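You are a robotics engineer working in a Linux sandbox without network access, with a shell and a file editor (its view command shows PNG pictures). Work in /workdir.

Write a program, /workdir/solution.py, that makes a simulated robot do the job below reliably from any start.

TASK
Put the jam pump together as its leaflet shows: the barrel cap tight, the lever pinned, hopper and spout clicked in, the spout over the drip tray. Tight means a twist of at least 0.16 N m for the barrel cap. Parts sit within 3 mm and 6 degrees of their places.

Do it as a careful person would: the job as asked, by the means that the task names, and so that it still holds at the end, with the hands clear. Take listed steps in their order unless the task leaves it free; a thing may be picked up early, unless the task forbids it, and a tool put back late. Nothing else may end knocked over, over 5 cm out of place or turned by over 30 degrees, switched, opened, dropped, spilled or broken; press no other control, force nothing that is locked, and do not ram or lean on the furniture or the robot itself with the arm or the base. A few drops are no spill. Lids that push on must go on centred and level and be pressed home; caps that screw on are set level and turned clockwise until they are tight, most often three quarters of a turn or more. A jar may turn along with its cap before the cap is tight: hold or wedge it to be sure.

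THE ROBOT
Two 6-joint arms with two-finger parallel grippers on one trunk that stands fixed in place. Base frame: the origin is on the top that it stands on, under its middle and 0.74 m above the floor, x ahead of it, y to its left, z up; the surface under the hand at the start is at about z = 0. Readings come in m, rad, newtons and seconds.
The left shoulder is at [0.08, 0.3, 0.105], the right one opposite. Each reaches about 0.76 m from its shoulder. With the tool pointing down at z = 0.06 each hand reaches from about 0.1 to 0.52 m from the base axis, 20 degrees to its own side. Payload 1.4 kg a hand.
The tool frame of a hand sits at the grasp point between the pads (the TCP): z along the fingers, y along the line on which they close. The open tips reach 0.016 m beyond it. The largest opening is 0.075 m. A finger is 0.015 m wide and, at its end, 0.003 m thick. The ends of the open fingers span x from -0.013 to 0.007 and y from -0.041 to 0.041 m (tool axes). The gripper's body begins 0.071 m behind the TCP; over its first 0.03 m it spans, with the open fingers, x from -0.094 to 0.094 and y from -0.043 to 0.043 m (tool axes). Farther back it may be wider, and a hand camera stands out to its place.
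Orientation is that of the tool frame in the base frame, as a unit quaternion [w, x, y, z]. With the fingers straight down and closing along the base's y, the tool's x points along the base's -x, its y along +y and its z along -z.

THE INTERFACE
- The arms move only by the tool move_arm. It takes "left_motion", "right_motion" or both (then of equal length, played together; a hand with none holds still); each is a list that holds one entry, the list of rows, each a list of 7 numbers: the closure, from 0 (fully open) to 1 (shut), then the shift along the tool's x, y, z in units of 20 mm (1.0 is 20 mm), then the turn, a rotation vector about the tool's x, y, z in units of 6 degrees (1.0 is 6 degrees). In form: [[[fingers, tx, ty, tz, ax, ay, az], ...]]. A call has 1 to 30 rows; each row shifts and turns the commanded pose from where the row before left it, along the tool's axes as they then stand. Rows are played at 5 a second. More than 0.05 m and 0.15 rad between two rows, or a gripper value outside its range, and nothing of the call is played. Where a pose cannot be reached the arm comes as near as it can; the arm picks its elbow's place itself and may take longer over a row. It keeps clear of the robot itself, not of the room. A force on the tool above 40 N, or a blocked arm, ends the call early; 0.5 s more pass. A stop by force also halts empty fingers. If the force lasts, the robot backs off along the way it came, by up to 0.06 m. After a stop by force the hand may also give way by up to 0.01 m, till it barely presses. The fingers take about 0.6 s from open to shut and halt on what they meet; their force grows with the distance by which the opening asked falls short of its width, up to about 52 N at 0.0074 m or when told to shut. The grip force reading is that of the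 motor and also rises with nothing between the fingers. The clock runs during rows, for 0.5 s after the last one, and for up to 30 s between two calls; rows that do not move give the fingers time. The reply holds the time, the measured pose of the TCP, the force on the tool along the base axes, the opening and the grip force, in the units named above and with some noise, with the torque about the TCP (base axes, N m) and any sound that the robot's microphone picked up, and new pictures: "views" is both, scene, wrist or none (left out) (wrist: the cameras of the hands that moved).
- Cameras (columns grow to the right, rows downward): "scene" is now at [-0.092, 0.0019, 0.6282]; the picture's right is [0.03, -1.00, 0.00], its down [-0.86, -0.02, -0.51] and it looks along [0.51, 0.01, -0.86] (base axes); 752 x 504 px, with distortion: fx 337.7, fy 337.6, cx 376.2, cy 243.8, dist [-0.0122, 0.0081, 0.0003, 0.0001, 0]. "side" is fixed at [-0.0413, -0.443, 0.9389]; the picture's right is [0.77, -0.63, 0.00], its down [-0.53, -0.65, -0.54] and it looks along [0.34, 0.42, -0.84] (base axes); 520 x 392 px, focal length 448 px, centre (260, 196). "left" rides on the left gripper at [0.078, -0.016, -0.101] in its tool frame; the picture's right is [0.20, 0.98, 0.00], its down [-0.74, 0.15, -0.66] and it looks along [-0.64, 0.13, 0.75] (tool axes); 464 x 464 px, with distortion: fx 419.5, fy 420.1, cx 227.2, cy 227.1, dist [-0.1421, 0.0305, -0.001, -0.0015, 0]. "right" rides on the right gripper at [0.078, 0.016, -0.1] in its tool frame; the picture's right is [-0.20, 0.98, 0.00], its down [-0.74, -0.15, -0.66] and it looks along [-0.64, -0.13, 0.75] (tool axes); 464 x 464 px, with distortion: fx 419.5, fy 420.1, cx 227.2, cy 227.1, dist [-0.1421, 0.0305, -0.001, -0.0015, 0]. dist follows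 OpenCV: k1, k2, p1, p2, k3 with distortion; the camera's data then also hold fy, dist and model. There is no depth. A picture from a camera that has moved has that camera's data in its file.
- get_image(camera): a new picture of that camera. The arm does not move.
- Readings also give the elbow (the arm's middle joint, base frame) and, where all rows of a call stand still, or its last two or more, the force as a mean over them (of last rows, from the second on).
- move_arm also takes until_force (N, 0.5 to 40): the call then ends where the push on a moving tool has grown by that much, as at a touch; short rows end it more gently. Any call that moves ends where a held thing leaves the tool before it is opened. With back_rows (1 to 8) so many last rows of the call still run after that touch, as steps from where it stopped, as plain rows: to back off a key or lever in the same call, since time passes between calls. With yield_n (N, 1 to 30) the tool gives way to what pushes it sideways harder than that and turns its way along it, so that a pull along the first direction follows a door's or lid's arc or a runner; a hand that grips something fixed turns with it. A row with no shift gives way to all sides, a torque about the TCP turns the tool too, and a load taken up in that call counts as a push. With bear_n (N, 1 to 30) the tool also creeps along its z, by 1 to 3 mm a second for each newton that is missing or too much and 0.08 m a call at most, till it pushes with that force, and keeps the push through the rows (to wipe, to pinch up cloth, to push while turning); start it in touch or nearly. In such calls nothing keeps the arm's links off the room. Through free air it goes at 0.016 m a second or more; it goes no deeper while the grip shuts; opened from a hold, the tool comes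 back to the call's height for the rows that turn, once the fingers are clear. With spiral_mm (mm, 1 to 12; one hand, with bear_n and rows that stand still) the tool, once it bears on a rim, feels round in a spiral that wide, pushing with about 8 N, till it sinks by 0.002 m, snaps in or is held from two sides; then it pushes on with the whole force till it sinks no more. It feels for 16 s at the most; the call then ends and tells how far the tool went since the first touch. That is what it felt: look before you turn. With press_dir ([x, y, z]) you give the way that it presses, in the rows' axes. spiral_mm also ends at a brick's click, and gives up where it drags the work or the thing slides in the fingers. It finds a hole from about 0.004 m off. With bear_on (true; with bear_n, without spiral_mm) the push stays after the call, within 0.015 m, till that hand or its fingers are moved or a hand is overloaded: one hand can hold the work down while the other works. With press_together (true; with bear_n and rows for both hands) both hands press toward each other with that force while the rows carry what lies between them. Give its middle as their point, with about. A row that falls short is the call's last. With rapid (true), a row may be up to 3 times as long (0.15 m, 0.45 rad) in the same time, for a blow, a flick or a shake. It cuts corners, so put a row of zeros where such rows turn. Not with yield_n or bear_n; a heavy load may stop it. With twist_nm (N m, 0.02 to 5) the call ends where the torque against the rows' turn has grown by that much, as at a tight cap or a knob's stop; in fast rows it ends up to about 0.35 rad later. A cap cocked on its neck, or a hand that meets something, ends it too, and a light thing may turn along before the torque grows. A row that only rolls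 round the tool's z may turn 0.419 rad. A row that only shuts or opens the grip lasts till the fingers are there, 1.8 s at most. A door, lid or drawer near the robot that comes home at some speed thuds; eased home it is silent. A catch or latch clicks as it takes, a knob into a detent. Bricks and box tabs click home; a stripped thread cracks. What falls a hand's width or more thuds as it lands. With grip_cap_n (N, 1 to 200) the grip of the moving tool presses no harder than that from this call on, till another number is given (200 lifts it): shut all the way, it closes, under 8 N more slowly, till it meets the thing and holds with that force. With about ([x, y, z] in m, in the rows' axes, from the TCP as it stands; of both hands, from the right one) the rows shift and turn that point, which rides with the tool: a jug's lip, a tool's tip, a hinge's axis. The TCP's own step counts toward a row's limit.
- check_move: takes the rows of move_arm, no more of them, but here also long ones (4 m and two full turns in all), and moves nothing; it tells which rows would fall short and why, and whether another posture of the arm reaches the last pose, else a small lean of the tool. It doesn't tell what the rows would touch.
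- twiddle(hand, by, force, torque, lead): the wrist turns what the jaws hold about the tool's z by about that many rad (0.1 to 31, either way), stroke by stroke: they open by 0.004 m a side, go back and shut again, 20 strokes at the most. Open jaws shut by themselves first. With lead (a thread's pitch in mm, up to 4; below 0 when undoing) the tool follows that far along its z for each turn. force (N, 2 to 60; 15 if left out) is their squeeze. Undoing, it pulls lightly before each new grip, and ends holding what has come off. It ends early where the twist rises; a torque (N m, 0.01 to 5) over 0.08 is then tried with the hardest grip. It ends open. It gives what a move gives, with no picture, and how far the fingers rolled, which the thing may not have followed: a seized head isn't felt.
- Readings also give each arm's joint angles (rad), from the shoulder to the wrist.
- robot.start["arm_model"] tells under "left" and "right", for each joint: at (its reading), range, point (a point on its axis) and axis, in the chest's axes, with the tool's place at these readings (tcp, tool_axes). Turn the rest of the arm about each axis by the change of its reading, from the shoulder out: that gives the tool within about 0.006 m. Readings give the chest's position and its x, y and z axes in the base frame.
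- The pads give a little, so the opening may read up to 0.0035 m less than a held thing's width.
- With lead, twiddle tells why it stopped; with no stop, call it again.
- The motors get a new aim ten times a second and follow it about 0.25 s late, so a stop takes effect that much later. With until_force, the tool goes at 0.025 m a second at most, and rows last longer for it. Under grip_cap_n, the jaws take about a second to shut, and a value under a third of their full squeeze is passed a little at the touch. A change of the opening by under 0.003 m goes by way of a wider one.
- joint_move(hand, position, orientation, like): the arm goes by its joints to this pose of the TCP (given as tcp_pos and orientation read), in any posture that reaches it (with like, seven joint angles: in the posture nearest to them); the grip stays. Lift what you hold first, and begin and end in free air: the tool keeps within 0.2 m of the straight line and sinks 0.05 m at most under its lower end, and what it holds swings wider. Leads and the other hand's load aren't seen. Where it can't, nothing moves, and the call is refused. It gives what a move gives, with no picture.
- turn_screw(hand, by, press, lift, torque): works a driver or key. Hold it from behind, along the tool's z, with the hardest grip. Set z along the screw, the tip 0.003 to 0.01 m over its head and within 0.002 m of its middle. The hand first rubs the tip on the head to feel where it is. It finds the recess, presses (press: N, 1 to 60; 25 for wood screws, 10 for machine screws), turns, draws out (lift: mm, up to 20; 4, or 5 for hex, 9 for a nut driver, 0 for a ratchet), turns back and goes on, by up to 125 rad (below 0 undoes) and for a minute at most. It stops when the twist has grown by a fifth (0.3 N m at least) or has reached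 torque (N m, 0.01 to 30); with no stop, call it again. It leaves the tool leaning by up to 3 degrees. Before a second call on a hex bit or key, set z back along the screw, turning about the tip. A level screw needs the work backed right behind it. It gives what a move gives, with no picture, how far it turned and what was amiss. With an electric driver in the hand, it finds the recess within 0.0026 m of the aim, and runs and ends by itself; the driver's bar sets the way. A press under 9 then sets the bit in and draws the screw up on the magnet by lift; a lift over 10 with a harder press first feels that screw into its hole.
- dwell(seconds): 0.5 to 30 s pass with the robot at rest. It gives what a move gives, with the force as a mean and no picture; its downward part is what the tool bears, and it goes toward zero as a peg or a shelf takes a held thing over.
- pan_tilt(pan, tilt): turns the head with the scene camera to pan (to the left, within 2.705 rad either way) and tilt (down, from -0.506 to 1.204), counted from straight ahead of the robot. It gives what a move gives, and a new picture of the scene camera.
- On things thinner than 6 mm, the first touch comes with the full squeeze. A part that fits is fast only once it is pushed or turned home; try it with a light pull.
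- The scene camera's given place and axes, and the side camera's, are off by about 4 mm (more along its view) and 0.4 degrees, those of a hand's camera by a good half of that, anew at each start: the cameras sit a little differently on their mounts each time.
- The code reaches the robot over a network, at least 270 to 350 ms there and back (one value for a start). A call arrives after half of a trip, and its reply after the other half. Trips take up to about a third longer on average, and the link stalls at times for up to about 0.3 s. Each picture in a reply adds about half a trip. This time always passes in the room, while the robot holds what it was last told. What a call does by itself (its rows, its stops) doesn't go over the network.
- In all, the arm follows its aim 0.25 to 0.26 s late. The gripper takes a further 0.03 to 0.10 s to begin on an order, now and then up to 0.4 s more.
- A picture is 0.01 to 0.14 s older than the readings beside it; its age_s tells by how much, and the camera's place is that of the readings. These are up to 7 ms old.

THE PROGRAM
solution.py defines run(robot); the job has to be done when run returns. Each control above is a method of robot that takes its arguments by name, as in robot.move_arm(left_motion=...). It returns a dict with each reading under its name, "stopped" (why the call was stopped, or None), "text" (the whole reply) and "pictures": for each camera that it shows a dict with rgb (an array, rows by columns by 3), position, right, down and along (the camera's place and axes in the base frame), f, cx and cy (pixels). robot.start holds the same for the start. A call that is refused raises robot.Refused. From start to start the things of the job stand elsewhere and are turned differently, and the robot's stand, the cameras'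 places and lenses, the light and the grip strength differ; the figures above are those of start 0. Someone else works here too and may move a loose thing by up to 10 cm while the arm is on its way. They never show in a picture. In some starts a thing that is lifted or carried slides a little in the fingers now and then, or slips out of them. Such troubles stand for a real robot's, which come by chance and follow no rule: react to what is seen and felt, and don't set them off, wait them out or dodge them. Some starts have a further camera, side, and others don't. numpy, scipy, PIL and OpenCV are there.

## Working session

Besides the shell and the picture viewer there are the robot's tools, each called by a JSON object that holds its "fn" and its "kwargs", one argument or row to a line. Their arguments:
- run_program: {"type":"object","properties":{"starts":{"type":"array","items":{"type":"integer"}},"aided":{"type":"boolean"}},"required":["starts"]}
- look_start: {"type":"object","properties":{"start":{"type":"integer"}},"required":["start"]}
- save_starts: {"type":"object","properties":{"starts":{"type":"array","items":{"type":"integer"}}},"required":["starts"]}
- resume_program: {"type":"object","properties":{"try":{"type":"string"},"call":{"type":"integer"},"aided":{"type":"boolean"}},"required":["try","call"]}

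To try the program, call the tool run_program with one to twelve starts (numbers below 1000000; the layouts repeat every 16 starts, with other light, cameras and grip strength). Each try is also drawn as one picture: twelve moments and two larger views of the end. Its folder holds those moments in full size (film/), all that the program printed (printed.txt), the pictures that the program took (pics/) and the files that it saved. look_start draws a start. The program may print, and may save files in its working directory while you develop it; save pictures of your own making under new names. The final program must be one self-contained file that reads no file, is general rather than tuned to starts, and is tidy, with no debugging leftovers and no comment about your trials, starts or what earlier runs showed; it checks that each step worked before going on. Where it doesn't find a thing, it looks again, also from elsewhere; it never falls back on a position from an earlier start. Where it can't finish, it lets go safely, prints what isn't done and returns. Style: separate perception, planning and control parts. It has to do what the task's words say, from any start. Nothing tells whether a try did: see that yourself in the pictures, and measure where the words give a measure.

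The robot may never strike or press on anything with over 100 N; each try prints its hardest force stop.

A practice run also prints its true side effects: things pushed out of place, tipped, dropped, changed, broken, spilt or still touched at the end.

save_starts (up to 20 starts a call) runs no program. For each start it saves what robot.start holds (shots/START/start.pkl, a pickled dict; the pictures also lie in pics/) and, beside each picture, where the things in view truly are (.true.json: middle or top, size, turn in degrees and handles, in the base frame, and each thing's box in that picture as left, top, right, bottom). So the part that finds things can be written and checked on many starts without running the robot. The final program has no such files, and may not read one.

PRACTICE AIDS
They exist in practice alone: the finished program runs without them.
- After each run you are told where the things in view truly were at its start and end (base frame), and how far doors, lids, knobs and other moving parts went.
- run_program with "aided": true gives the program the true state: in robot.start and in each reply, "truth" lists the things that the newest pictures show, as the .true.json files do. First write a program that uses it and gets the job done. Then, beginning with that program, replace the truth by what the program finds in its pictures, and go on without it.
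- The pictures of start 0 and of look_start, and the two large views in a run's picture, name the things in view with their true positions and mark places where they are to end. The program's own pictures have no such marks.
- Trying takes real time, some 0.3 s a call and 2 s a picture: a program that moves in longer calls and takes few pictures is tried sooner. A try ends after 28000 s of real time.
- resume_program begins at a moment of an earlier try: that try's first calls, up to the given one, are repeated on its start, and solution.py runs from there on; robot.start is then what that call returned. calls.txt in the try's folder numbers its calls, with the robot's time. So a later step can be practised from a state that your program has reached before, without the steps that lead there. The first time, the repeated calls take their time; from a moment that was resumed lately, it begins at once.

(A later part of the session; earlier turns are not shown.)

```bash
cd /workdir && cat src/60_job.py
```

```text
# ======================================================================================
# Control, part 2: taking, carrying and fitting parts
# ======================================================================================

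FEELING_FORCE, RESTING_FORCE = 2.5, 1.5
SEARCH = [(0.0, 0.0)] * 2 + [(radius * math.sin(2 * math.pi * k / count), radius * math.cos(2 * math.pi * k / count))
                             for radius, order in ((0.002, (0, 3, 1, 4, 2, 5)), (0.0038, range(8)))
                             for count in [len(order)] for k in order]
THREAD_PITCH, CAP_RELEASE = 0.002, 0.064
SEATED_TWIST, TIGHT_TWIST, TIGHTENING_TWIST, TIGHTENING_GRIP = 0.16, 0.28, 0.5, 45.0


class Gone(Trouble):
    """A part is not where it was believed to be."""

    def __init__(self, name):
        super().__init__(f"the {name} is not where it was")
        self.name = name


class Hands:
    """The moves that the job is made of, each guided and checked by the hand's camera."""

    def __init__(self, link, planner, tracker):
        self.link, self.arms, self.belief, self.planner, self.tracker = link, link.arms, link.belief, planner, tracker

    def route(self, hand, goal):
        arm, name = self.arms[hand], self.belief.held(hand)
        load = apply(self.belief.local(name), SHAPES[name].cloud) if name else None
        return PathFinder(self.planner.room(hand), arm.q, goal, arm.width, load).find()

    def travel(self, hand, goal):
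        waypoints = self.route(hand, goal)
        if waypoints is None:
            raise Trouble(f"the {hand} arm finds no free way")
        self.arms[hand].follow(waypoints)

    def park(self, hand):
        if np.abs(self.arms[hand].q - PARKED).max() > 0.05:
            self.travel(hand, PARKED)

    def reach(self, hand, tool, alone=True):
        if alone:
            self.park(OTHER[hand])
        goal = self.arms[hand].model.joints(tool)
        if joint_margin(goal[None])[0] < 0.02:
            raise Trouble(f"the {hand} arm does not reach")
        self.travel(hand, goal)
        self.arms[hand].anchor()

    def _close_in(self, move, up):
        """Brings the open fingers round the part, down the direction up, looking at it again on the way."""
        arm, name, belief = self.arms[move.hand], move.step.name, self.belief
        if belief.parents[name] is None:
            belief.loosen(name, lying_spread(name, belief.where(name), 3, 3))
        height = STANDOFF
        for _ in range(6):
            picture, before = arm.look(), move.tool(belief.where(name))
            if not self.tracker.follow(picture, name) and self.tracker.misses(picture, name):
                raise Gone(name)
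            self.tracker.follow_all(picture, (name,))
            if gap(before, move.tool(belief.where(name)))[0] < (0.006 if height == STANDOFF else 0.003):
                height = 0.02 if height == STANDOFF else 0.0
            arm.way_out = (STANDOFF - height) * up
            arm.settle(shifted(move.tool(belief.where(name)), height * up), tolerance=0.8 * MM + 0.06 * height)
            if not height:
                return
        raise Gone(name)

    def take(self, move):
        """Grasps a part on the table, on the pump or in the other hand, and finds how it sits in the fingers."""
        arm, step, belief = self.arms[move.hand], move.step, self.belief
        giver = OTHER[move.hand]
        if move.meeting is not None:
            self.reach(giver, move.meeting @ inv(belief.local(step.name)))
            self.look_at_load(giver)
            belief.loosen(step.name, slide_spread(belief.local(step.name), 2, 7) + spread(0.5, 2))
        up = step.approach(belief.where(step.name))
        arm.open(move.opening)
        self.reach(move.hand, shifted(move.tool(belief.where(step.name)), STANDOFF * up), alone=move.meeting is None)
        self._close_in(move, up)
        offset = log6(inv(arm.tool) @ belief.where(step.name) @ move.turn @ move.grasp)
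        if not arm.shut(step.squeeze, step.width):
            arm.open(move.opening)
            raise Gone(step.name)
        sits = exp6(offset * (1, 0, 1, 0, 1, 0)) @ inv(move.grasp)
        belief.put(step.name, move.hand, sits, slide_spread(sits, 1.0, 2.0) + spread(0.3, 1.0))
        if move.meeting is not None:
            arm.way_out, self.arms[giver].way_out = None, -STANDOFF * self.arms[giver].tool[:3, 2]
            self.arms[giver].open(self.arms[giver].width + 0.014)
            self.arms[giver].withdraw()
        elif not step.has_entered(belief):
            arm.way_out = STANDOFF * EZ
        if not self.finishes_in_place(step):
            arm.withdraw()
        self.look_at_load(move.hand)

    def finishes_in_place(self, step):
        """A part that is in its opening stays there, unless its catch has to be set anew."""
        return step.has_entered(self.belief) and not step.clicks

    def look_at_load(self, hand):
        """Takes a picture and finds the held part in it, allowing for a slide in the fingers."""
        picture = self.arms[hand].look()
        self.tracker.follow_held(picture, self.belief.held(hand))
        return picture

    def push(self, hand, goal, point, way, inside, most):
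        """Feeds a point of the tool toward where goal puts it, till it clicks or is stuck; gently till it is inside."""
        arm, force, resting, clicks = self.arms[hand], 0.0, RESTING_FORCE, STEP[self.belief.held(hand)].clicks
        short = (apply(goal, point) - apply(arm.tool, point)) @ way
        if clicks:
            self.link.catch = None
        for _ in range(60):
            stride = 0.008 if 0.012 < short < inside else 0.003
            reached = arm.bear(shifted(goal, (stride - short) * way), point, force * way)
            before, short = short, (apply(goal, point) - apply(reached, point)) @ way
            limit = most if short < inside else FEELING_FORCE
            if clicks and self.link.catch == "shut":
                arm.bear(reached, point, resting * way)
                if self.link.catch == "shut":
                    return
                resting += RESTING_FORCE
                continue
            if short < -0.008 or (before - short < 0.25 * stride and force >= limit):
                break
            if before - short < 0.25 * stride:
                force = min(limit, max(force + FEELING_FORCE, 1.4 * force))
        arm.relax()

    def let_go(self, hand, step, parent, away):
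        """Opens the fingers as far as there is room, and draws the hand back; the part now hangs on parent."""
        arm = self.arms[hand]
        tool, stays = arm.tool, inv(self.belief.where(parent)) @ self.belief.where(step.name)
        arm.way_out = away
        arm.open(max(self.planner.rater(hand, step).widest(tool, away), arm.width + 0.003))
        self.belief.put(step.name, parent, stays, spread(1.5, 2))
        arm.settle(tool, tolerance=MM)
        arm.withdraw()

    def leave_on_pump(self, hand, step):
        way = self.belief.where("base")[:3, :3] @ step.way
        self.let_go(hand, step, "base", -(step.hollow + step.entry + 0.02) * way)

    def lay_down(self, hand, step, rest):
        """Sets the held part on the table."""
        arm, name, belief = self.arms[hand], step.name, self.belief
        _, turns = self.planner.rater(hand, step).picks(rest, step.loose, grasp=inv(belief.local(name)))
        rest = rest @ turns[0]
        self.reach(hand, shifted(rest @ inv(belief.local(name)), STANDOFF * EZ))
        self.look_at_load(hand)
        goal, arm.way_out = rest @ inv(belief.local(name)), STANDOFF * EZ
        arm.settle(shifted(goal, 0.006 * EZ), tolerance=1.5 * MM)
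        self.push(hand, goal, np.zeros(3), -EZ, 0.0, FEELING_FORCE)
        self.let_go(hand, step, None, STANDOFF * EZ)
        frame = flat_pose(*belief.where(name)[:2, 3], yaw_of(belief.where(name))) if tilt_of(rest) < 0.5 else rest
        belief.put(name, None, frame, lying_spread(name, frame, 3, 4))
        self.tracker.follow(arm.look(), name)

    def lower(self, hand):
        """Sets the held part down on whatever lies under it."""
        arm = self.arms[hand]
        with contextlib.suppress(Trouble):
            self.push(hand, shifted(arm.tool, -arm.tool[2, 3] * EZ), np.zeros(3), -EZ, 1.0, FEELING_FORCE)
        self.let_go(hand, STEP[self.belief.held(hand)], None, STANDOFF * EZ)

    def insert(self, hand, step):
        """Brings the held part to its place on the pump and feeds it in, feeling round for the opening if need be.

        Returns how far it stays short of its goal.
        """
        arm, belief, base = self.arms[hand], self.belief, self.belief.where("base")
        in_place, across = self.finishes_in_place(step), np.array([EX, np.cross(step.way, EX)])
        if in_place:
            place = min(step.goal @ step.goal_turns, key=lambda frame: gap(base @ frame, belief.where(step.name))[1])
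        else:
            place = step.goal @ self.planner.rater(hand, step).places(base, inv(belief.local(step.name)))[1][0]

        def aim(offset=(0, 0)):
            frame, sits = belief.where("base"), belief.local(step.name)
            return frame @ shifted(place, offset @ across) @ inv(sits), apply(sits, step.tip), frame[:3, :3] @ step.way

        def line_up(offset, clear, looks):
            for _ in range(looks):
                picture = self.look_at_load(hand)
                self.tracker.follow(picture, "base")
                self.tracker.follow_all(picture, ("base", step.name))
                goal, point, way = aim(offset)
                miss = arm.miss(shifted(goal, -clear * way), point, way)
                arm.settle(shifted(goal, -clear * way), point, way)
                if miss < 0.8 * MM:
                    return

        goal, _, way = aim()
        if not in_place:
            self.reach(hand, shifted(goal, -(step.entry + 0.03) * way))
        clear, jams, arm.way_out = step.entry, 0, -(step.entry + 0.01) * way
        for tries, offset in enumerate(SEARCH):
            if tries or not in_place:
                line_up(offset, clear, 3 if tries < 2 else 1)
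            goal, point, way = aim(offset)
            if not step.push:
                arm.glide(goal)
                return 0.0
            self.push(hand, goal, point, way, step.inside, step.push)
            if step.clicks and self.link.catch == "shut":
                return 0.0
            self.look_at_load(hand)
            goal, point, way = aim()
            short = (apply(goal, point) - apply(arm.tool, point)) @ way
            if short < step.entered:
                return short
            jams += short < step.inside
            clear = step.entry if short < step.inside else min(step.entry, short + 0.005)
            arm.glide(shifted(arm.tool, (short - clear) * way))
            if jams > 3:
                break
        raise Trouble(f"the {step.name} does not go in")

    def seat_lever(self, hand, step):
        """Lowers the lever into the fork a little short of its place, and slides it back against the stop."""
        arm, back = self.arms[hand], self.belief.where("base")[:3, 0]
        short = self.insert(hand, dataclasses.replace(step, goal=shifted(step.goal, -LEVER_SHORT * EX)))
        hinge = self.belief.local(step.name)[:3, 3]
        self.push(hand, shifted(arm.tool, LEVER_SHORT * back), hinge, back, 0.0, FEELING_FORCE)
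        return short

    def screw_on(self, hand, step):
        """Turns the cap clockwise, stroke by stroke, till it is tight."""
        arm, belief, rater = self.arms[hand], self.belief, self.planner.rater(hand, step)
        sits, base = belief.local(step.name), belief.where("base")
        point, height = sits[:3, 3], (inv(base) @ arm.tool @ sits)[2, 3]

        def arc(stride):
            """Tool poses round the cap's axis, from where the hand is to as far as it gets."""
            cap = base @ flat_pose(*step.goal[:2, 3], yaw_of(inv(base) @ arm.tool @ sits), max(height, step.home[2, 3]))
            tools = np.array([cap @ turn(EZ, k * stride) @ inv(sits) for k in range(int(2.6 / abs(stride)))])
            return tools[:1 + np.argmin(np.r_[rater.rate(tools[1:, None], CAP_RELEASE) > 0.2, False])]

        def regrip(force, most):
            arm.relax()
            arm.open(CAP_RELEASE)
            arm.sweep(arc(7 * DEG)[:most], point, np.zeros(3))
            arm.settle(arc(DEG)[0], tolerance=MM)
            if not arm.shut(force, step.width):
                raise Trouble("the fingers lost the cap")

        def bears_twist():
            """Twists with a hard grip; the cap is tight if the twist builds up instead of turning it on."""
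            regrip(TIGHTENING_GRIP, 7)
            borne = 0
            for _ in range(16):
                arm.bear(arc(DEG)[0], point, -2 * EZ, -TIGHTENING_TWIST * EZ)
                borne += arm.twist > TIGHT_TWIST
                if borne == 3:
                    return True
            return False

        arm.lag.unload()
        for _ in range(20):
            tools = arc(-4 * DEG)
            for first in range(0, len(tools), 12):
                stop = arm.sweep(tools[first:first + 12], point, -3 * EZ, twist_nm=0.35)
                height -= THREAD_PITCH * len(tools[first:first + 12]) * 4 / 360
                if stop or arm.twist > SEATED_TWIST:
                    if bears_twist():
                        return arm.relax()
                    break
            regrip(step.squeeze, None)
        raise Trouble("the cap does not get tight")

    def fit(self, hand, step):
        """Puts the held part on the pump and makes it fast; returns whether it felt and sounded so."""
        short = self.seat_lever(hand, step) if step.name == "lever" else self.insert(hand, step)
        home = self.link.catch == "shut" if step.clicks else short < 0.004
        if not home and not step.has_entered(self.belief):
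            raise Trouble(f"the {step.name} sticks on its way in")
        if home and step.name == "cap":
            self.screw_on(hand, step)
        self.leave_on_pump(hand, step)
        return home and self.link.catch != "open"

    def put_aside(self, move):
        if move.step.name == "spout" and move.carries:
            goal = inv(self.belief.where("base")) @ move.rest
            self.insert(move.hand, dataclasses.replace(STEP["spout"], goal=goal, push=FEELING_FORCE))
            self.leave_on_pump(move.hand, STEP["spout"])
        else:
            self.lay_down(move.hand, move.step, move.rest)


# ======================================================================================
# Control, part 3: moving the cameras to find things and to check them
# ======================================================================================

HEAD_VIEWS = ((0.0, 0.95), (0.6, 1.1), (-0.6, 1.1))  # pan from the pump's bearing, and tilt
FIRST_RISE = np.array([-0.03, 0.0, 0.15])


class Scout:
    """Aims the head and the hands' cameras."""

    def __init__(self, hands, finder):
        self.hands, self.finder, self.link, self.belief = hands, finder, hands.link, hands.belief
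< truncated lines 305-334 >
...s)
        self._open(hand)
        picture = self.arms[hand].look()
        picture.blocked |= arms_mask(picture, self.belief)
        self.tracker.follow(picture, "base", least_points=80)
        self.tracker.follow_all(picture, ("base",))
        return picture

    def _camera(self, hand, q):
        return self.belief.arm(hand).tool(q) @ self.belief.local(hand + " camera")

    def _wary(self):
        return self.planner.wary_of(self.finder.missing, self.finder.upset)

    def wake(self):
        """Finds how the hands' cameras sit, and takes the hands up and out of the head's view."""
        for hand, arm in self.arms.items():
            self._open(hand)
            self.lenses[hand] = arm.look()
            self.tracker.follow_fingers(copy.copy(self.lenses[hand]), hand)
            arm.way_out = FIRST_RISE
            arm.withdraw()

    def survey(self):
        """Finds the pump and the parts, gauges both arms on the pump, and notes what else is in the way."""
        self._park()
        pictures = (self._head_picture(pan, tilt) for tilt in (0.95, 0.7, 1.15) for pan in (0, 0.5, -0.5))
        if "base" not in self.belief.parents and not any(map(self.finder.find_base, pictures)):
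            raise Trouble("the pump's base is nowhere to be seen")
        overviews = []
        for picture in self._head_pictures():
            for name in ("base", "leaflet"):
                self.tracker.follow(picture, name, least_points=60)
            self.finder.scan(picture)
            overviews.append(picture)
        for hand in HANDS:
            self._gauge(hand)
        self._look_closer(14)
        for picture in overviews:
            self.belief.nominal["head"] = picture.frame
            self.planner.clutter += self.finder.search(picture).clutter()
        return True

    def _gauge(self, hand, count=6):
        """Looks at the pump's base from the postures that tell most about the arm's errors."""
        middle, scale = apply(self.belief.where("base"), (0.02, 0, 0.06)), np.linalg.inv(spread(0.6, 0.2))
        with self._wary():
            views = self.planner.views(hand, middle, 0.2, 0.33)
            views = (views if len(views) > 20 else self.planner.views(hand, middle, 0.3, 0.55))[:80]
            for _ in range(min(count, len(views))):
                spreads = [self.belief.expect(hand + " camera", "base", {hand: q})[1] for q in views]
                travel = np.abs(views - self.arms[hand].q).max(1)
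                gains = np.linalg.slogdet(np.eye(6) + scale @ spreads)[1] - 0.3 * travel
                views = views[np.argsort(gains)[::-1]]
                self._look(hand, views)
                views = views[1:]

    def _look_closer(self, most):
        """Takes a hand's camera to wherever a missing part is likeliest, till all are found."""
        for _ in range(most):
            if not self.finder.missing:
                return
            with self._wary():
                focus, (points, chances), options = self.finder.focus(), self.finder.targets(), []
                near = np.linalg.norm(points - focus, axis=1) < 0.2
                for hand, farthest in itertools.product(HANDS, (0.3, CLOSE)):
                    for q in self.planner.views(hand, focus, farthest - 0.12, farthest, 0.6)[:20]:
                        clarity = self.finder.clarity(self.lenses[hand], self._camera(hand, q), points[near])
                        options.append((clarity @ chances[near], hand, q))
                options.sort(key=lambda option: -option[0])
                picture = options and self._look(options[0][1], [q for _, hand, q in options if hand == options[0][1]])
            if picture:
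                self.finder.scan(picture)
            self.finder.give_up_on(focus)

    def glance(self):
        """Checks that the loose parts still lie where they did."""
        self.finder.check(next(self._head_pictures()))

    def search(self):
        """Looks for the missing parts, first with the head and then from close by."""
        self._park()
        for picture in self._head_pictures():
            self.finder.check(picture)
            self.finder.scan(picture)
        lost = self.finder.missing
        self._look_closer(10)
        self.finder.has_new_loss = False
        for name in lost:
            if name in self.belief.parents and self.finder.may_lean(name, self.planner.clutter):
                self._study(STEP[name])

    def _study(self, step):
        """Finds the height and the tilt of a loose part from several sides."""
        lying = self.belief.where(step.name)
        level = adjoint(pose(np.mean(SHAPES[step.name].bounds, 0), lying[:3, :3].T))
        self.belief.loosen(step.name, level @ spread(5, np.array([9, 9, 3])) @ level.T)
        with self._wary():
            list(self._views_of(dataclasses.replace(step, goal=inv(self.belief.where("base")) @ lying, sinks=0), None))

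    def _views_of(self, step, hand):
        """Pictures of a part's place on the pump: from where the given hand is, and then from several sides."""
        if hand:
            picture = self.arms[hand].look()
            self.tracker.follow(picture, "base")
            yield picture
        points, taken = apply(self.belief.where("base") @ step.home, SHAPES[step.name].cloud), []
        target = points.mean(0)
        options = [(each, q, self._camera(each, q)) for each in HANDS
                   for q in self.planner.views(each, target, 0.15, 0.3, 1.05 if step.name == "ball" else 0.45)[:40]]

        def worth(option):
            eye = option[2][:3, 3]
            shown = self.finder.clarity(self.lenses[option[0]], option[2], points, step.name, -MM).mean()
            slant, novelty = self._slant(step, eye), sum(np.linalg.norm(eye - other) for other in taken)
            return shown + novelty + 0.2 * (option[0] == hand) - 2 * np.linalg.norm(eye - target) \
                + (0.5 * slant if step.name == "ball" else -3 * max(0.0, slant - 0.72))

        for _ in range(min(3, len(options))):
            options.sort(key=worth, reverse=True)
            picture = self._look(options[0][0], [q for each, q, _ in options if each == options[0][0]])
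            taken.append(options.pop(0)[2][:3, 3])
            if picture:
                yield picture

    def _slant(self, step, eye):
        """How nearly, from 0 to 1, an eye looks along the way on which a part goes in."""
        middle = np.mean(SHAPES[step.name].bounds, 0)
        return abs(unit(apply(inv(self.belief.where("base") @ step.home), eye) - middle) @ step.way)

    def _seating(self, picture, step, slack):
        """By how much a picture speaks for a part's being home rather than short of it; None if it shows neither."""
        poses, scores = self.tracker.fits_on_pump(picture, step.name, *step.seatings())
        colours = self.finder.colour_shares(picture, step.name, self.belief.where("base") @ poses)
        scores -= 0.5 * np.maximum(0.7 - colours, 0)
        if scores.max() < LEAST_SUPPORT:
            return None
        self.belief.put(step.name, "base", poses[scores.argmax()], spread(1.2, 1.5))
        if self._slant(step, self.belief.where(picture.camera)[:3, 3]) > 0.9:
            return 0.0
        at_home = np.array([step.is_home(placed, slack) for placed in poses])
        too_deep = np.array([step.misfit(placed)[0] + step.sinks < -0.002 for placed in poses])
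        return scores[at_home].max(initial=CHANCE_SUPPORT) - scores[~at_home & ~too_deep].max(initial=CHANCE_SUPPORT)

    def inspect(self, step, hand=None, slack=1.0):
        """Whether a part sits at its place on the pump; None if it does not show there."""
        belief, margins, is_askew = self.belief, [], False
        if step.name == "ball":
            belief.put(step.name, "base", step.home, spread(0.5, 0.01))
            return any(map(self.finder.shows_ball, self._views_of(step, hand))) or None
        for picture in self._views_of(step, hand):
            margin = self._seating(picture, step, slack)
            if margin is not None:
                margins.append(margin)
                if not -0.15 < sum(margins) < 0.05:
                    break
            elif not margins:
                belief.loosen(step.name, spread(3.0, 4.0))
                is_askew |= bool(self.tracker.follow(picture, step.name, least_points=40, least_support=0.7))
        return sum(margins) > -0.04 if margins else False if is_askew else None


# ======================================================================================
# The job
# ======================================================================================

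MOST_TROUBLES, MOST_MOVES = 8, 18


class Job:
    """Works through the leaflet, and starts a step afresh whenever something goes wrong."""

    def __init__(self, robot):
        self.belief = Belief()
        self.link, self.planner, tracker = Link(robot, self.belief), Planner(self.belief), Tracker(self.belief)
        self.hands, self.finder = Hands(self.link, self.planner, tracker), Finder(self.belief, tracker)
        self.scout, self.to_do = Scout(self.hands, self.finder), list(STEPS)
        self.fittings = 0           # how often the present part has seemed to go home
        self.pinching = None        # the hand that has picked up a toppled part
        self.grasp_failed = False   # whether there was trouble since the last grasp

    def run(self):
        try:
            self.scout.wake()
            self._persist(self.scout.survey)
            while self.to_do:
                self.fittings = 0
                self._persist(functools.partial(self._advance, self.to_do[0]))
                self.to_do.pop(0)
            print("The jam pump is put together.")
        except Trouble as trouble:
            print(f"Stopped, because {trouble}. Not done: {', '.join(step.name for step in self.to_do)}.")
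        self._finish()

    def _persist(self, action):
        """Repeats an action till it reports success."""
        troubles = 0
        for _ in range(MOST_MOVES):
            try:
                self._recover()
                if action():
                    return
            except Trouble as trouble:
                troubles, self.grasp_failed = troubles + 1, True
                if troubles > MOST_TROUBLES:
                    raise
                print(f"Trying again: {trouble}.")
                if isinstance(trouble, Gone) and self.belief.parents.get(trouble.name) not in HANDS:
                    self.finder.lose(trouble.name)
        raise Trouble("it takes too many moves")

    def _recover(self):
        """Frees the hands from wherever a trouble has left them; an empty hand goes first."""
        for hand in sorted(HANDS, key=lambda each: self.belief.held(each) is not None):
            arm, name = self.link.arms[hand], self.belief.held(hand)
            if name and STEP[name].has_entered(self.belief):
                self.hands.leave_on_pump(hand, STEP[name])
            elif name and not arm.grips:
                arm.open(arm.width + 0.006)
                self.finder.lose(name)
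            elif arm.grips and not name:
                arm.open(arm.width + 0.014)
            if arm.way_out is not None:
                arm.relax()
                arm.withdraw()

    def _next_move(self, step):
        """A held part goes on to the pump, unless that has failed with this grasp; a pinched one changes hands."""
        name = next(filter(None, map(self.belief.held, HANDS)), None)
        if name is None:
            return self.planner.next_move(step)
        onward = functools.partial(self.planner.next_move, step)
        aside = functools.partial(self.planner.put_aside, STEP[name], self.belief.where(step.name)[:3, 3])
        across = functools.partial(self.planner.hand_over, STEP[name])
        down = functools.partial(self.planner.set_down, STEP[name])
        if self.belief.parents[name] == self.pinching:
            plans = [down, across] if self.grasp_failed else [across, down]
        elif name != step.name:
            plans = [aside, across, down]
        else:
            plans = [aside, onward, across, down] if self.grasp_failed else [onward, across, down]
        return next((move for move in (plan() for plan in plans) if move.rating > 0), Move(STEP[name]))

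    def _advance(self, step):
        """Makes one move toward a step; returns whether the step is then done."""
        self.scout.glance()
        if self.finder.has_new_loss or step.name in self.finder.missing:
            self.scout.search()
        if step.name in self.finder.missing and self._turns_up_in_place(step):
            return True
        move = self._next_move(step)
        if move.rating <= 0:
            if self.belief.parents[move.step.name] is None:
                self.finder.lose(move.step.name)
            raise Trouble(f"there is no way to move the {move.step.name}")
        if self.belief.parents[move.step.name] != move.hand:
            if move.meeting is None:
                self.pinching = None if move.carries else move.hand
            self.hands.take(move)
            self.grasp_failed = False
        if move.rest is not None:
            self.hands.put_aside(move)
            if not move.carries:
                self.finder.lose(move.step.name)
        return move.carries and move.rest is None and self._fit(move.hand, step)

    def _turns_up_in_place(self, step):
        """Looks on the pump for a part that is not on the table; returns whether there is no more to do for it."""
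        self.belief.put(step.name, "base", step.home, spread(3, 4))
        sits = self.scout.inspect(step)
        if sits is None and (not self.fittings or self.link.catch == "open"):
            self.belief.forget(step.name)
            raise Gone(step.name)
        if sits is None:
            print(f"The {step.name} went home by feel and lies nowhere else, but the cameras do not show it.")
        return sits is None or (sits and (self.fittings > 0 or not step.push))

    def _fit(self, hand, step):
        fast = self.hands.fit(hand, step)
        self.fittings += fast
        sits = self.scout.inspect(step, hand, 1.4 ** max(self.fittings - 1, 0))
        if sits is None:
            raise Gone(step.name)
        if not (sits and fast):
            raise Trouble(f"the {step.name} is not home")
        return True

    def _finish(self):
        """Puts down what is still held and takes the hands away."""
        for hand, last_try in itertools.product(HANDS, (False, True)):
            with contextlib.suppress(Trouble):
                self._recover()
                name = self.belief.held(hand)
                move = name and self.planner.set_down(STEP[name])
                if move and move.rating > 0 and not last_try:
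                    self.hands.put_aside(move)
                elif move:
                    self.hands.lower(hand)
                self.hands.park(hand)


def run(robot):
    Job(robot).run()
```

```bash
cd /workdir && sed -n 298,338p src/60_job.py && cat src/36_finding.py
```

```text
class Scout:
    """Aims the head and the hands' cameras."""

    def __init__(self, hands, finder):
        self.hands, self.finder, self.link, self.belief = hands, finder, hands.link, hands.belief
        self.arms, self.planner, self.tracker, self.lenses = hands.arms, hands.planner, hands.tracker, {}

    def _park(self):
        with self._wary():
            for hand in HANDS:
                self.hands.park(hand)

    def _open(self, hand):
        """Takes empty fingers out of their camera's view."""
        if self.arms[hand].width < FULL_OPENING - MM and not self.belief.held(hand):
            self.arms[hand].open(FULL_OPENING)

    def _head_picture(self, pan, tilt):
        picture = Picture(self.link.call("pan_tilt", pan=pan, tilt=tilt)["pictures"]["scene"], "scene camera")
        self.belief.nominal["head"] = picture.frame
        picture.blocked = arms_mask(picture, self.belief)
        return picture

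    def _head_pictures(self):
        """Pictures across the table, the first of them round the pump."""
        x, y = self.belief.where("base")[:2, 3]
        return (self._head_picture(math.atan2(y, x + 0.09) + pan, tilt) for pan, tilt in HEAD_VIEWS)

    def _look(self, hand, views):
        """A picture from the first of the views to which there is a way, or None."""
        self.hands.park(OTHER[hand])
        waypoints = next(filter(None, (self.hands.route(hand, q) for q in views[:3])), None)
        if waypoints is None:
            return None
        self.arms[hand].follow(waypoints)
        self._open(hand)
        picture = self.arms[hand].look()
        picture.blocked |= arms_mask(picture, self.belief)
        self.tracker.follow(picture, "base", least_points=80)


# ======================================================================================
# Perception, part 4: finding things anywhere on the table by their colours and outlines
# ======================================================================================

# The logarithms of red over green and of blue over green, less those of the table's wood.
TINTS = {"red": (1.1, 0.1), "blue": (-0.8, 0.9), "gold": (0.16, -0.85), "grey": (-0.19, 0.25)}
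# The score at which a sighting is as likely true as false, from afar and from close by, and how far above that it is
# sure, or worth a second look.
LIKELY = {"base": (1.15, 1.15), "lid": (1.2, 1.1), "hopper": (1.0, 0.95), "lever": (1.25, 1.1), "tray": (1.22, 1.13),
          "cap": (1.2, 1.1), "piston": (1.2, 1.1), "spout": (1.25, 0.95), "pin": (1.3, 1.25), "cage": (1.2, 1.1),
          "ball": (1.55, 1.3)}
SURE, DOUBTFUL = 0.15, -0.35
BY_SIZE = ("lid", "hopper", "lever", "tray", "cap", "piston", "spout", "pin", "cage", "ball")
WORK_AREA = np.array([(-0.42, -0.55), (0.33, 0.75)])  # round the pump
CLOSE = 0.42


def lies_flat(frame):
    return frame[2, 2] > math.cos(2 * DEG) and frame[2, 3] < 0.004


def lying_spread(name, frame, shift, angle):
    """Covariance, in its own axes, of a thing that may have moved on the table by so many mm and degrees."""
    upright = name in ROUND_AXIS and abs(frame[2, 2]) > 0.999
    level = adjoint(pose(rotation=frame[:3, :3].T))
    rocking = spread(1.5, np.array([4.0, 4.0, 0.01 if name in ROUND_AXIS else 4.0]))
    wobble = spread(0.01, 0.001) if lies_flat(frame) else rocking
    return level @ on_table(shift, 0.01 if upright else angle) @ level.T + wobble


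def propped(name, frame, solids):
    """The pose that a part takes when it is laid so on the table but partly on other things; None if it is on none."""
    points, middle = apply(frame, SHAPES[name].cloud), apply(frame, np.mean(SHAPES[name].bounds, 0))
    heights = np.arange(1, 63, 2) * MM
    probes = (points[:, None] * (1, 1, 0) + np.outer(heights, EZ)).reshape(-1, 3)
    depths = -np.min([shape.distance(apply(inv(at), probes)) for shape, at in solids], 0).reshape(len(points), -1)
    if (depths * (heights > points[:, 2:])).max() < 0.003:
        return None
    x, y, _ = (points - middle).T
    clear = points[:, 2] - ((depths > 0) * (heights + MM)).max(1)
    rest = linprog([1, 0, 0], -np.c_[np.ones(len(x)), y, -x], clear, bounds=[(0, None), (-0.5, 0.5), (-0.5, 0.5)]).x
    return pose(middle + rest[0] * EZ, rot(np.r_[rest[1:], 0])) @ pose(-middle) @ frame


def paint(picture, shape, placed, margin=0):
    """A canvas round the shape, with the number of the patch at each pixel counted from 1, and the canvas's corner."""
    hulls = [picture.project(apply(placed, corners)) for _, corners in shape.patches]
    pixels = np.concatenate(hulls)
    corner = np.floor(pixels.min(0)).astype(int) - margin
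    canvas = np.zeros((np.ceil(pixels.max(0)).astype(int) + margin + 1 - corner)[::-1], np.uint8)
    for number, hull in enumerate(hulls, 1):
        cv2.fillConvexPoly(canvas, cv2.convexHull(np.rint(8 * (hull - corner)).astype(np.int32)), number, shift=3)
    return canvas, corner


def pixels_of(canvas, corner):
    return np.argwhere(canvas)[:, ::-1] + corner


def grown(mask, size):
    return cv2.dilate(mask.astype(np.uint8), cv2.getStructuringElement(cv2.MORPH_ELLIPSE, (2 * size + 1,) * 2)) > 0


@dataclasses.dataclass
class Sighting:
    name: str
    frame: np.ndarray
    score: float
    eye: np.ndarray
    chance: float = 1.0

    @property
    def merit(self):
        return self.score - LIKELY[self.name][int(self.is_close)]

    @property
    def middle(self):
        return apply(self.frame, np.mean(SHAPES[self.name].bounds, 0))

    @property
    def is_close(self):
        return np.linalg.norm(self.eye - self.middle) < CLOSE

    def agrees(self, other):
        return self.name == other.name and np.linalg.norm(self.middle - other.middle) < 0.02


class Search:
    """One picture made ready for finding things: what is known is masked, the rest is sorted by colour."""

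    def __init__(self, picture, camera, area, known):
        self.whole, self.picture, self.camera, self.back = picture, copy.copy(picture), camera, inv(camera)
        self.known = []
        grid = np.moveaxis(np.mgrid[:picture.height, :picture.width][::-1], 0, -1)
        self.ground = self.at_height(grid.reshape(-1, 2), 0.0).reshape(*grid.shape[:2], 3)
        self.on_table = ((self.ground[..., :2] > area[0]) & (self.ground[..., :2] < area[1])).all(-1)
        for shape, frame in known:
            self.cover(shape, frame)
        self.maps = self._colour_maps()

    def at_height(self, pixels, height):
        rays = self.picture.rays(pixels) @ self.camera[:3, :3].T
        return self.camera[:3, 3] + rays * (self.camera[2, 3] - height) / np.maximum(-rays[:, 2:], 1e-3)

    def cover(self, shape, frame):
        """Masks a thing whose place is known."""
        canvas = np.zeros(self.picture.blocked.shape, np.uint8)
        for _, corners in shape.patches:
            local = apply(self.back @ frame, corners)
            ends = np.concatenate([local + share * (local[:, None] - local) for share in np.linspace(0, 0.5, 6)])
            ends = ends.reshape(-1, 3)[ends.reshape(-1, 3)[:, 2] > 0.12]
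            if len(ends):
                cv2.fillConvexPoly(canvas, cv2.convexHull(np.rint(self.picture.project(ends)).astype(np.int32)), 1)
        self.picture.blocked = self.picture.blocked | grown(canvas, 2)
        self.picture.forget_edges()
        self.known.append((shape, self.back @ frame))

    def _hidden(self, points, margin):
        """For each known thing, which of the points (in the camera's axes) lie behind it."""
        return [shape.hides(apply(inv(placed), points), inv(placed)[:3, 3], margin) for shape, placed in self.known]

    @property
    def open_table(self):
        return self.on_table & ~self.picture.blocked

    def _colour_maps(self):
        """For each colour, how much each pixel has of it, judged against the wood near by."""
        red, green, blue = np.moveaxis(cv2.GaussianBlur(np.log(self.picture.rgb + np.float32(8)), (0, 0), 0.6), -1, 0)
        tint = np.dstack([red - green, blue - green, green])
        usual = self.open_table & (np.abs(tint[..., :2] - (0.21, -0.34)) < 0.2).all(-1)
        tint -= np.median(tint[usual], 0) if usual.sum() > 500 else (0.21, -0.34, 4.8)
        wood = (usual & (np.linalg.norm(tint[..., :2], axis=-1) < 0.13)).astype(np.float32)[..., None]
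        tint -= cv2.GaussianBlur(tint * wood, (0, 0), 15) / (cv2.GaussianBlur(wood, (0, 0), 15)[..., None] + 0.05)
        maps = {}
        for colour, usual in TINTS.items():
            share = tint[..., :2] @ usual / np.dot(usual, usual)
            aside = np.linalg.norm(tint[..., :2] - share[..., None] * usual, axis=-1)
            allowed = 0.04 + 0.25 * np.abs(share) * np.hypot(*usual)
            maps[colour] = np.clip((share - 0.22) / 0.33, 0, 1) * np.clip(2 - aside / allowed, 0, 1)
        maps["grey"] *= 1 - maps["blue"]
        maps["black"] = np.clip((-tint[..., 2] - 0.6) / 0.5, 0, 1) * (1 - maps["blue"]) * (1 - maps["red"])
        return {colour: np.pad(plane.astype(np.float32), MAP_BORDER) for colour, plane in maps.items()}

    def blobs(self, colours):
        """The pixels of each patch of these colours on the open table."""
        inner = (slice(MAP_BORDER, -MAP_BORDER),) * 2
        mask = (np.max([self.maps[colour][inner] for colour in colours], 0) > 0.6) & self.open_table
        labels, _ = ndimage.label(grown(mask, 2))
        return [pixels_of((labels[box] == k) & mask[box], (box[1].start, box[0].start))
                for k, box in enumerate(ndimage.find_objects(labels), 1)]

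    def _colours(self, shape, placed, reach=0):
        """How well the colours agree, for each shift by up to reach pixels, and the share of the shape in view."""
        margin = max(3, int(0.005 * self.picture.focal[0] / placed[2, 3]))
        canvas, corner = paint(self.picture, shape, placed, margin)
        outside, scores, weights = ~grown(canvas, 1), [np.full((2 * reach + 1,) * 2, 0.4)], [0.5]
        for colour in {colour for colour, _ in shape.patches} - {None}:
            mask = np.isin(canvas, [k for k, (own, _) in enumerate(shape.patches, 1) if own == colour])
            inside, round_it = (pixels_of(part, corner) for part in (mask, grown(mask, margin) & outside))
            inside, round_it = (part[self.picture.shows(part, 0)] for part in (inside, round_it))
            scores.append(slide_over(lambda _: self.maps[colour], inside, reach, 60)
                          - 1.5 * slide_over(lambda _: self.maps[colour], round_it, reach, 60))
            weights.append(math.sqrt(len(inside)))
        return np.average(scores, 0, weights), self.picture.shows(pixels_of(canvas, corner), 0).mean()

    def judge(self, name, frame, shift=3.0, angle=6.0):
        """Fits a thing near a pose on the table, and scores its edges and colours; None if too little of it shows."""
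        shape, placed = SHAPES[name], self.back @ frame
        if placed[2, 3] < 0.03 or self._colours(shape, placed)[1] < 0.3:
            return None
        hidden = self._hidden(apply(placed, shape.cloud), 5 * MM)
        others = [(*known, MM) for known, points in zip(self.known, hidden) if points.any()]
        fit = locate(self.whole, shape, placed, lying_spread(name, frame, shift, angle), others)
        if fit is None:
            return None
        points = apply(fit.placed, shape.cloud)
        shown = self.whole.shows(self.whole.project(points), 0) & ~np.any(self._hidden(points, -MM), 0)
        colours, on_wood = self._colours(shape, fit.placed)
        score = 1.4 * fit.support + 0.6 * colours.item() - max(0.0, 0.92 - shown.mean()) - 0.2 * max(0.0, 0.9 - on_wood)
        return Sighting(name, self.camera @ fit.placed, score - 0.08 * (frame[2, 2] < -0.9), self.camera[:3, 3])

    def _moved_to(self, frame, point, pixel):
        """The frame slid over the table till a point of it shows at the pixel."""
        point = apply(frame, point)
        return shifted(frame, self.at_height(pixel, point[2])[0] - point)

    def _guesses(self, name, rests):
        """Scores and poses from sliding the thing, in each of its turns, over each blob of its colour and size."""
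        shape, found = SHAPES[name], []
        colour = max((colour for colour, _ in shape.patches if colour), key=lambda c: c != "grey" and c != "black")
        corners = np.concatenate([corners for own, corners in shape.patches if own == colour])
        size = np.linalg.norm(np.ptp(corners, axis=0))
        for blob in self.blobs({colour, "black"} if name in ("lever", "hopper") else {colour}):
            centre, extent = (blob.min(0) + blob.max(0)) / 2, np.ptp(blob, axis=0).max() + 1
            scale = self.picture.focal[0] / apply(self.back, self.at_height(centre, 0.0))[0, 2]
            if not 0.12 * size < extent / scale < 2 * size + 0.1 or len(blob) < 0.004 * (size * scale) ** 2 + 3:
                continue
            reach = min(MAP_BORDER, int(max(extent / 2, 0.55 * size * scale - extent / 2)) + 3)
            for rest in rests:
                count = 1 if name in ROUND_AXIS and abs(rest[2, 2]) > 0.99 else 36 if size > 0.1 else 24
                for yaw in np.arange(count // 2 if name == "tray" else count) * 2 * math.pi / count:
                    frame = self._moved_to(turn(EZ, yaw) @ rest, corners.mean(0), centre)
                    placed = self.back @ frame
                    bonus, _ = self._colours(shape, placed, reach)
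                    for score, best in best_shifts(self.picture, shape, placed, reach, count=1, bonus=bonus):
                        pixel = self.picture.project(apply(best, corners.mean(0)))
                        found.append((score, self._moved_to(frame, corners.mean(0), pixel)))
        return sorted(found, key=lambda guess: -guess[0])

    def sightings(self, name, upset=False):
        """The likeliest poses of a thing in this picture, best first; an upset one may have toppled, or lean."""
        tried = []
        for _, frame in self._guesses(name, [pose()] + (TOPPLED[name] if upset else [])):
            if len(tried) < 6 and all(gap(frame, other)[0] > 0.015 or gap(frame, other)[1] > 0.4 for other in tried):
                tried.append(frame)
        seen = filter(None, (self.judge(name, frame) for frame in tried))
        return sorted(filter(None, map(self._propped, seen) if upset else seen), key=lambda each: -each.score)

    def _propped(self, seen):
        """The sighting anew with the part raised, if it overlaps something that it can only lie on."""
        frame = propped(seen.name, seen.frame, [(shape, self.camera @ placed) for shape, placed in self.known])
        if frame is None:
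            return seen
        pixel = self.picture.project(apply(self.back, seen.middle))
        return self.judge(seen.name, self._moved_to(frame, np.mean(SHAPES[seen.name].bounds, 0), pixel))

    def clutter(self):
        """Boxes round whatever else lies on the open table, the higher the larger it is."""
        inner = (slice(MAP_BORDER, -MAP_BORDER),) * 2
        mask = (np.max([plane[inner] for plane in self.maps.values()], 0) > 0.6) & self.open_table
        labels, count = ndimage.label(grown(~grown(~mask, 2), 2))
        for k in range(1, count + 1):
            middle, size, angle = cv2.minAreaRect(self.ground[labels == k][:, :2].astype(np.float32) / MM)
            if min(size) > 15:
                shape = Shape()
                shape.box(-size[0] / 2, size[0] / 2, -size[1] / 2, size[1] / 2, 0, np.clip(0.4 * min(size), 12, 65))
                yield shape, flat_pose(*np.multiply(middle, MM), angle * DEG)


class Finder:
    """Finds the parts that the belief lacks, and keeps book on where they may still be."""

    def __init__(self, belief, tracker):
        self.belief, self.tracker = belief, tracker
        self.area, self.cells, self.chances = np.array([(-0.2, -0.8), (0.75, 0.8)]), None, None
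        self.leads, self.has_new_loss = [], False
        self.upset = {}  # for each part that has gone astray, the places at which it was missed

    @property
    def missing(self):
        return [name for name in BY_SIZE if name not in self.belief.parents]

    def search(self, picture):
        return Search(picture, self.belief.where(picture.camera), self.area, self._solids())

    def _adopt(self, picture, sighting):
        name, frame = sighting.name, sighting.frame
        if lies_flat(frame):
            frame = flat_pose(*frame[:2, 3], yaw_of(frame))
        self.belief.put(name, None, frame, lying_spread(name, frame, 8, 8))
        self.tracker.follow(picture, name, least_points=10, least_support=0.3)
        self.leads = [lead for lead in self.leads
                      if lead.name != name and np.linalg.norm(lead.middle - sighting.middle) > 0.02]

    def find_base(self, picture):
        """Looks for the pump's base, and for the leaflet that stands behind it; returns whether the base shows."""
        seen = self.search(picture).sightings("base")
        if not seen or seen[0].merit < SURE:
            return False
        self._adopt(picture, seen[0])
        middle = self.belief.where("base")[:2, 3]
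        self.belief.put("leaflet", None, flat_pose(*middle + (0.155, 0.03), 0), on_table(40, 3))
        self.area = middle + WORK_AREA
        cells = np.array(list(itertools.product(*(np.arange(*ends, 0.025) for ends in self.area.T), [0.008])))
        self.cells = cells[cdist(cells, [arm_root(hand) for hand in HANDS]).min(1) < 0.68]
        self._expect_near([middle], 0.35)
        return True

    def _expect_near(self, places, radius):
        self.chances = 0.01 + np.exp(-0.5 * (cdist(self.cells[:, :2], places).min(1) / radius) ** 2)

    def lose(self, name):
        """The part is no longer where it was believed to be; it may have fallen over."""
        places = self.upset.setdefault(name, [])
        if name in self.belief.parents:
            places.append(bounding_ball(name, self.belief.where(name))[0][:2])
            self.belief.forget(name)
            self._expect_near([place for each in self.missing for place in self.upset.get(each, ())], 0.1)
        self.leads, self.has_new_loss = [], True

    def may_lean(self, name, clutter):
        """Whether a part that was found anew lies close to something, or has been missed before."""
        points = apply(self.belief.where(name), SHAPES[name].cloud)
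        gaps = [shape.distance(apply(inv(frame), points)).min() for shape, frame in self._solids(name) + clutter]
        return name != "ball" and (min(gaps) < 0.012 or len(self.upset.get(name, ())) > 1)

    def check(self, picture):
        """Loses each loose part that the picture does not show where it lay."""
        for name in BY_SIZE:
            if self.belief.parents.get(name, "lost") is None and self.tracker.misses(picture, name):
                self.lose(name)

    def _convinces(self, seen):
        """One clear view is enough, or two fair ones from different places; an upset part needs a close one."""
        if not seen.is_close:
            return seen.merit > SURE and seen.name not in self.upset
        others = [lead.merit for lead in self.leads if lead.agrees(seen) and np.linalg.norm(lead.eye - seen.eye) > 0.05]
        return seen.merit > SURE or any(seen.merit + other > 0 for other in others)

    def scan(self, picture):
        """Looks for all missing parts in a picture."""
        search = self.search(picture)
        points, _ = self.targets()
        clarity = self.clarity(picture, search.camera, points)
        self.chances *= 1 - 0.9 * np.minimum(3 * clarity[:len(self.cells)], 1)
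        for lead, share in zip(self.leads, clarity[len(self.cells):]):
            lead.chance *= 1 - 0.9 * share
        for name in self.missing:
            seen = search.sightings(name, name in self.upset)
            leads = [lead for lead in self.leads if lead.name == name]
            seen += filter(None, (search.judge(name, lead.frame, 6, 10) for lead in leads[:4]))
            for each in seen if self.upset.get(name) else ():
                each.score -= np.clip(cdist([each.middle[:2]], self.upset[name]).min() - 0.15, 0, 0.15)
            seen = sorted((each for each in seen if each.merit > DOUBTFUL), key=lambda each: -each.score)
            if seen and self._convinces(seen[0]):
                self._adopt(picture, seen[0])
                search.cover(SHAPES[name], self.belief.where(name))
                continue
            for each in seen[:2]:
                repeats = sum(lead.is_close for lead in self.leads if lead.agrees(each))
                each.chance = 30 * math.exp(6 * min(each.merit, 0.3)) * 0.15 ** repeats
                self.leads = sorted(self.leads + [each], key=lambda lead: -lead.score)

    def targets(self):
        """The places where a missing part may be, and their chances."""
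        free = np.ones(len(self.cells), bool)
        for shape, frame in self._solids():
            free &= shape.distance(apply(inv(frame), self.cells)) > 0.008
        return np.vstack([self.cells] + [lead.middle for lead in self.leads]), \
            np.r_[self.chances * free, [lead.chance for lead in self.leads]]

    def _solids(self, but=None):
        things = [(SHAPES[name], self.belief.where(name)) for name in self.belief.things() if name != but]
        walls = [(SURROUNDINGS, self.belief.where("leaflet"))] if "leaflet" in self.belief.parents else []
        return [(STAND, pose())] + things + walls

    def clarity(self, picture, camera, points, but=None, margin=0.008):
        """How well, from 0 to 1, such a picture shows each point when the camera is at that pose."""
        local = apply(inv(camera), points)
        shown = (local[:, 2] > 0.1) & picture.shows(picture.project(local), 30)
        for shape, frame in self._solids(but):
            back = inv(frame)
            shown[shown] = ~shape.hides(apply(back, points[shown]), apply(back, camera[:3, 3]), margin)
        distance = np.linalg.norm(local, axis=1)
        return shown * np.minimum(0.33 * camera[2, 3] / distance ** 2, 1)

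    def focus(self):
        """The place round which a missing part is likeliest."""
        points, chances = self.targets()
        return points[(np.exp(-0.5 * (cdist(points, points) / 0.05) ** 2) @ chances * (chances > 0) + chances).argmax()]

    def give_up_on(self, place):
        self.chances[np.linalg.norm(self.cells - place, axis=1) < 0.05] *= 0.3
        for lead in self.leads:
            lead.chance *= 0.3 if np.linalg.norm(lead.middle - place) < 0.05 else 1.0

    def colour_shares(self, picture, name, frames):
        """How much of a part's bright colour shows for each pose that it may have; 1 where none is in view."""
        search, shares = Search(picture, self.belief.where(picture.camera), self.area, []), []
        patches = [patch for patch in SHAPES[name].patches if patch[0] in ("red", "blue", "gold") and name not in FAINT]
        for frame in frames:
            values = []
            for colour, corners in patches:
                inward = corners.mean(0) - corners
                points = apply(frame, np.r_[corners + 0.1 * inward, corners + 0.4 * inward])
                points = points[self.clarity(picture, search.camera, points, name, -MM) > 0]
                x, y = np.rint(picture.project(apply(search.back, points))).astype(int).T + MAP_BORDER
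                values += list(search.maps[colour][y, x])
            shares.append(np.mean(values) if len(values) > 8 else 1.0)
        return np.array(shares)

    def shows_ball(self, picture):
        """Whether the red of the ball shows in the pump's neck."""
        search = Search(picture, self.belief.where(picture.camera), self.area, [])
        top = apply(search.back @ self.belief.where("base"), np.r_[NECK, 74] * MM)
        x, y = np.rint(picture.project(top)).astype(int) + MAP_BORDER
        return (search.maps["red"][y - 12:y + 13, x - 12:x + 13] > 0.6).sum() > 40
```

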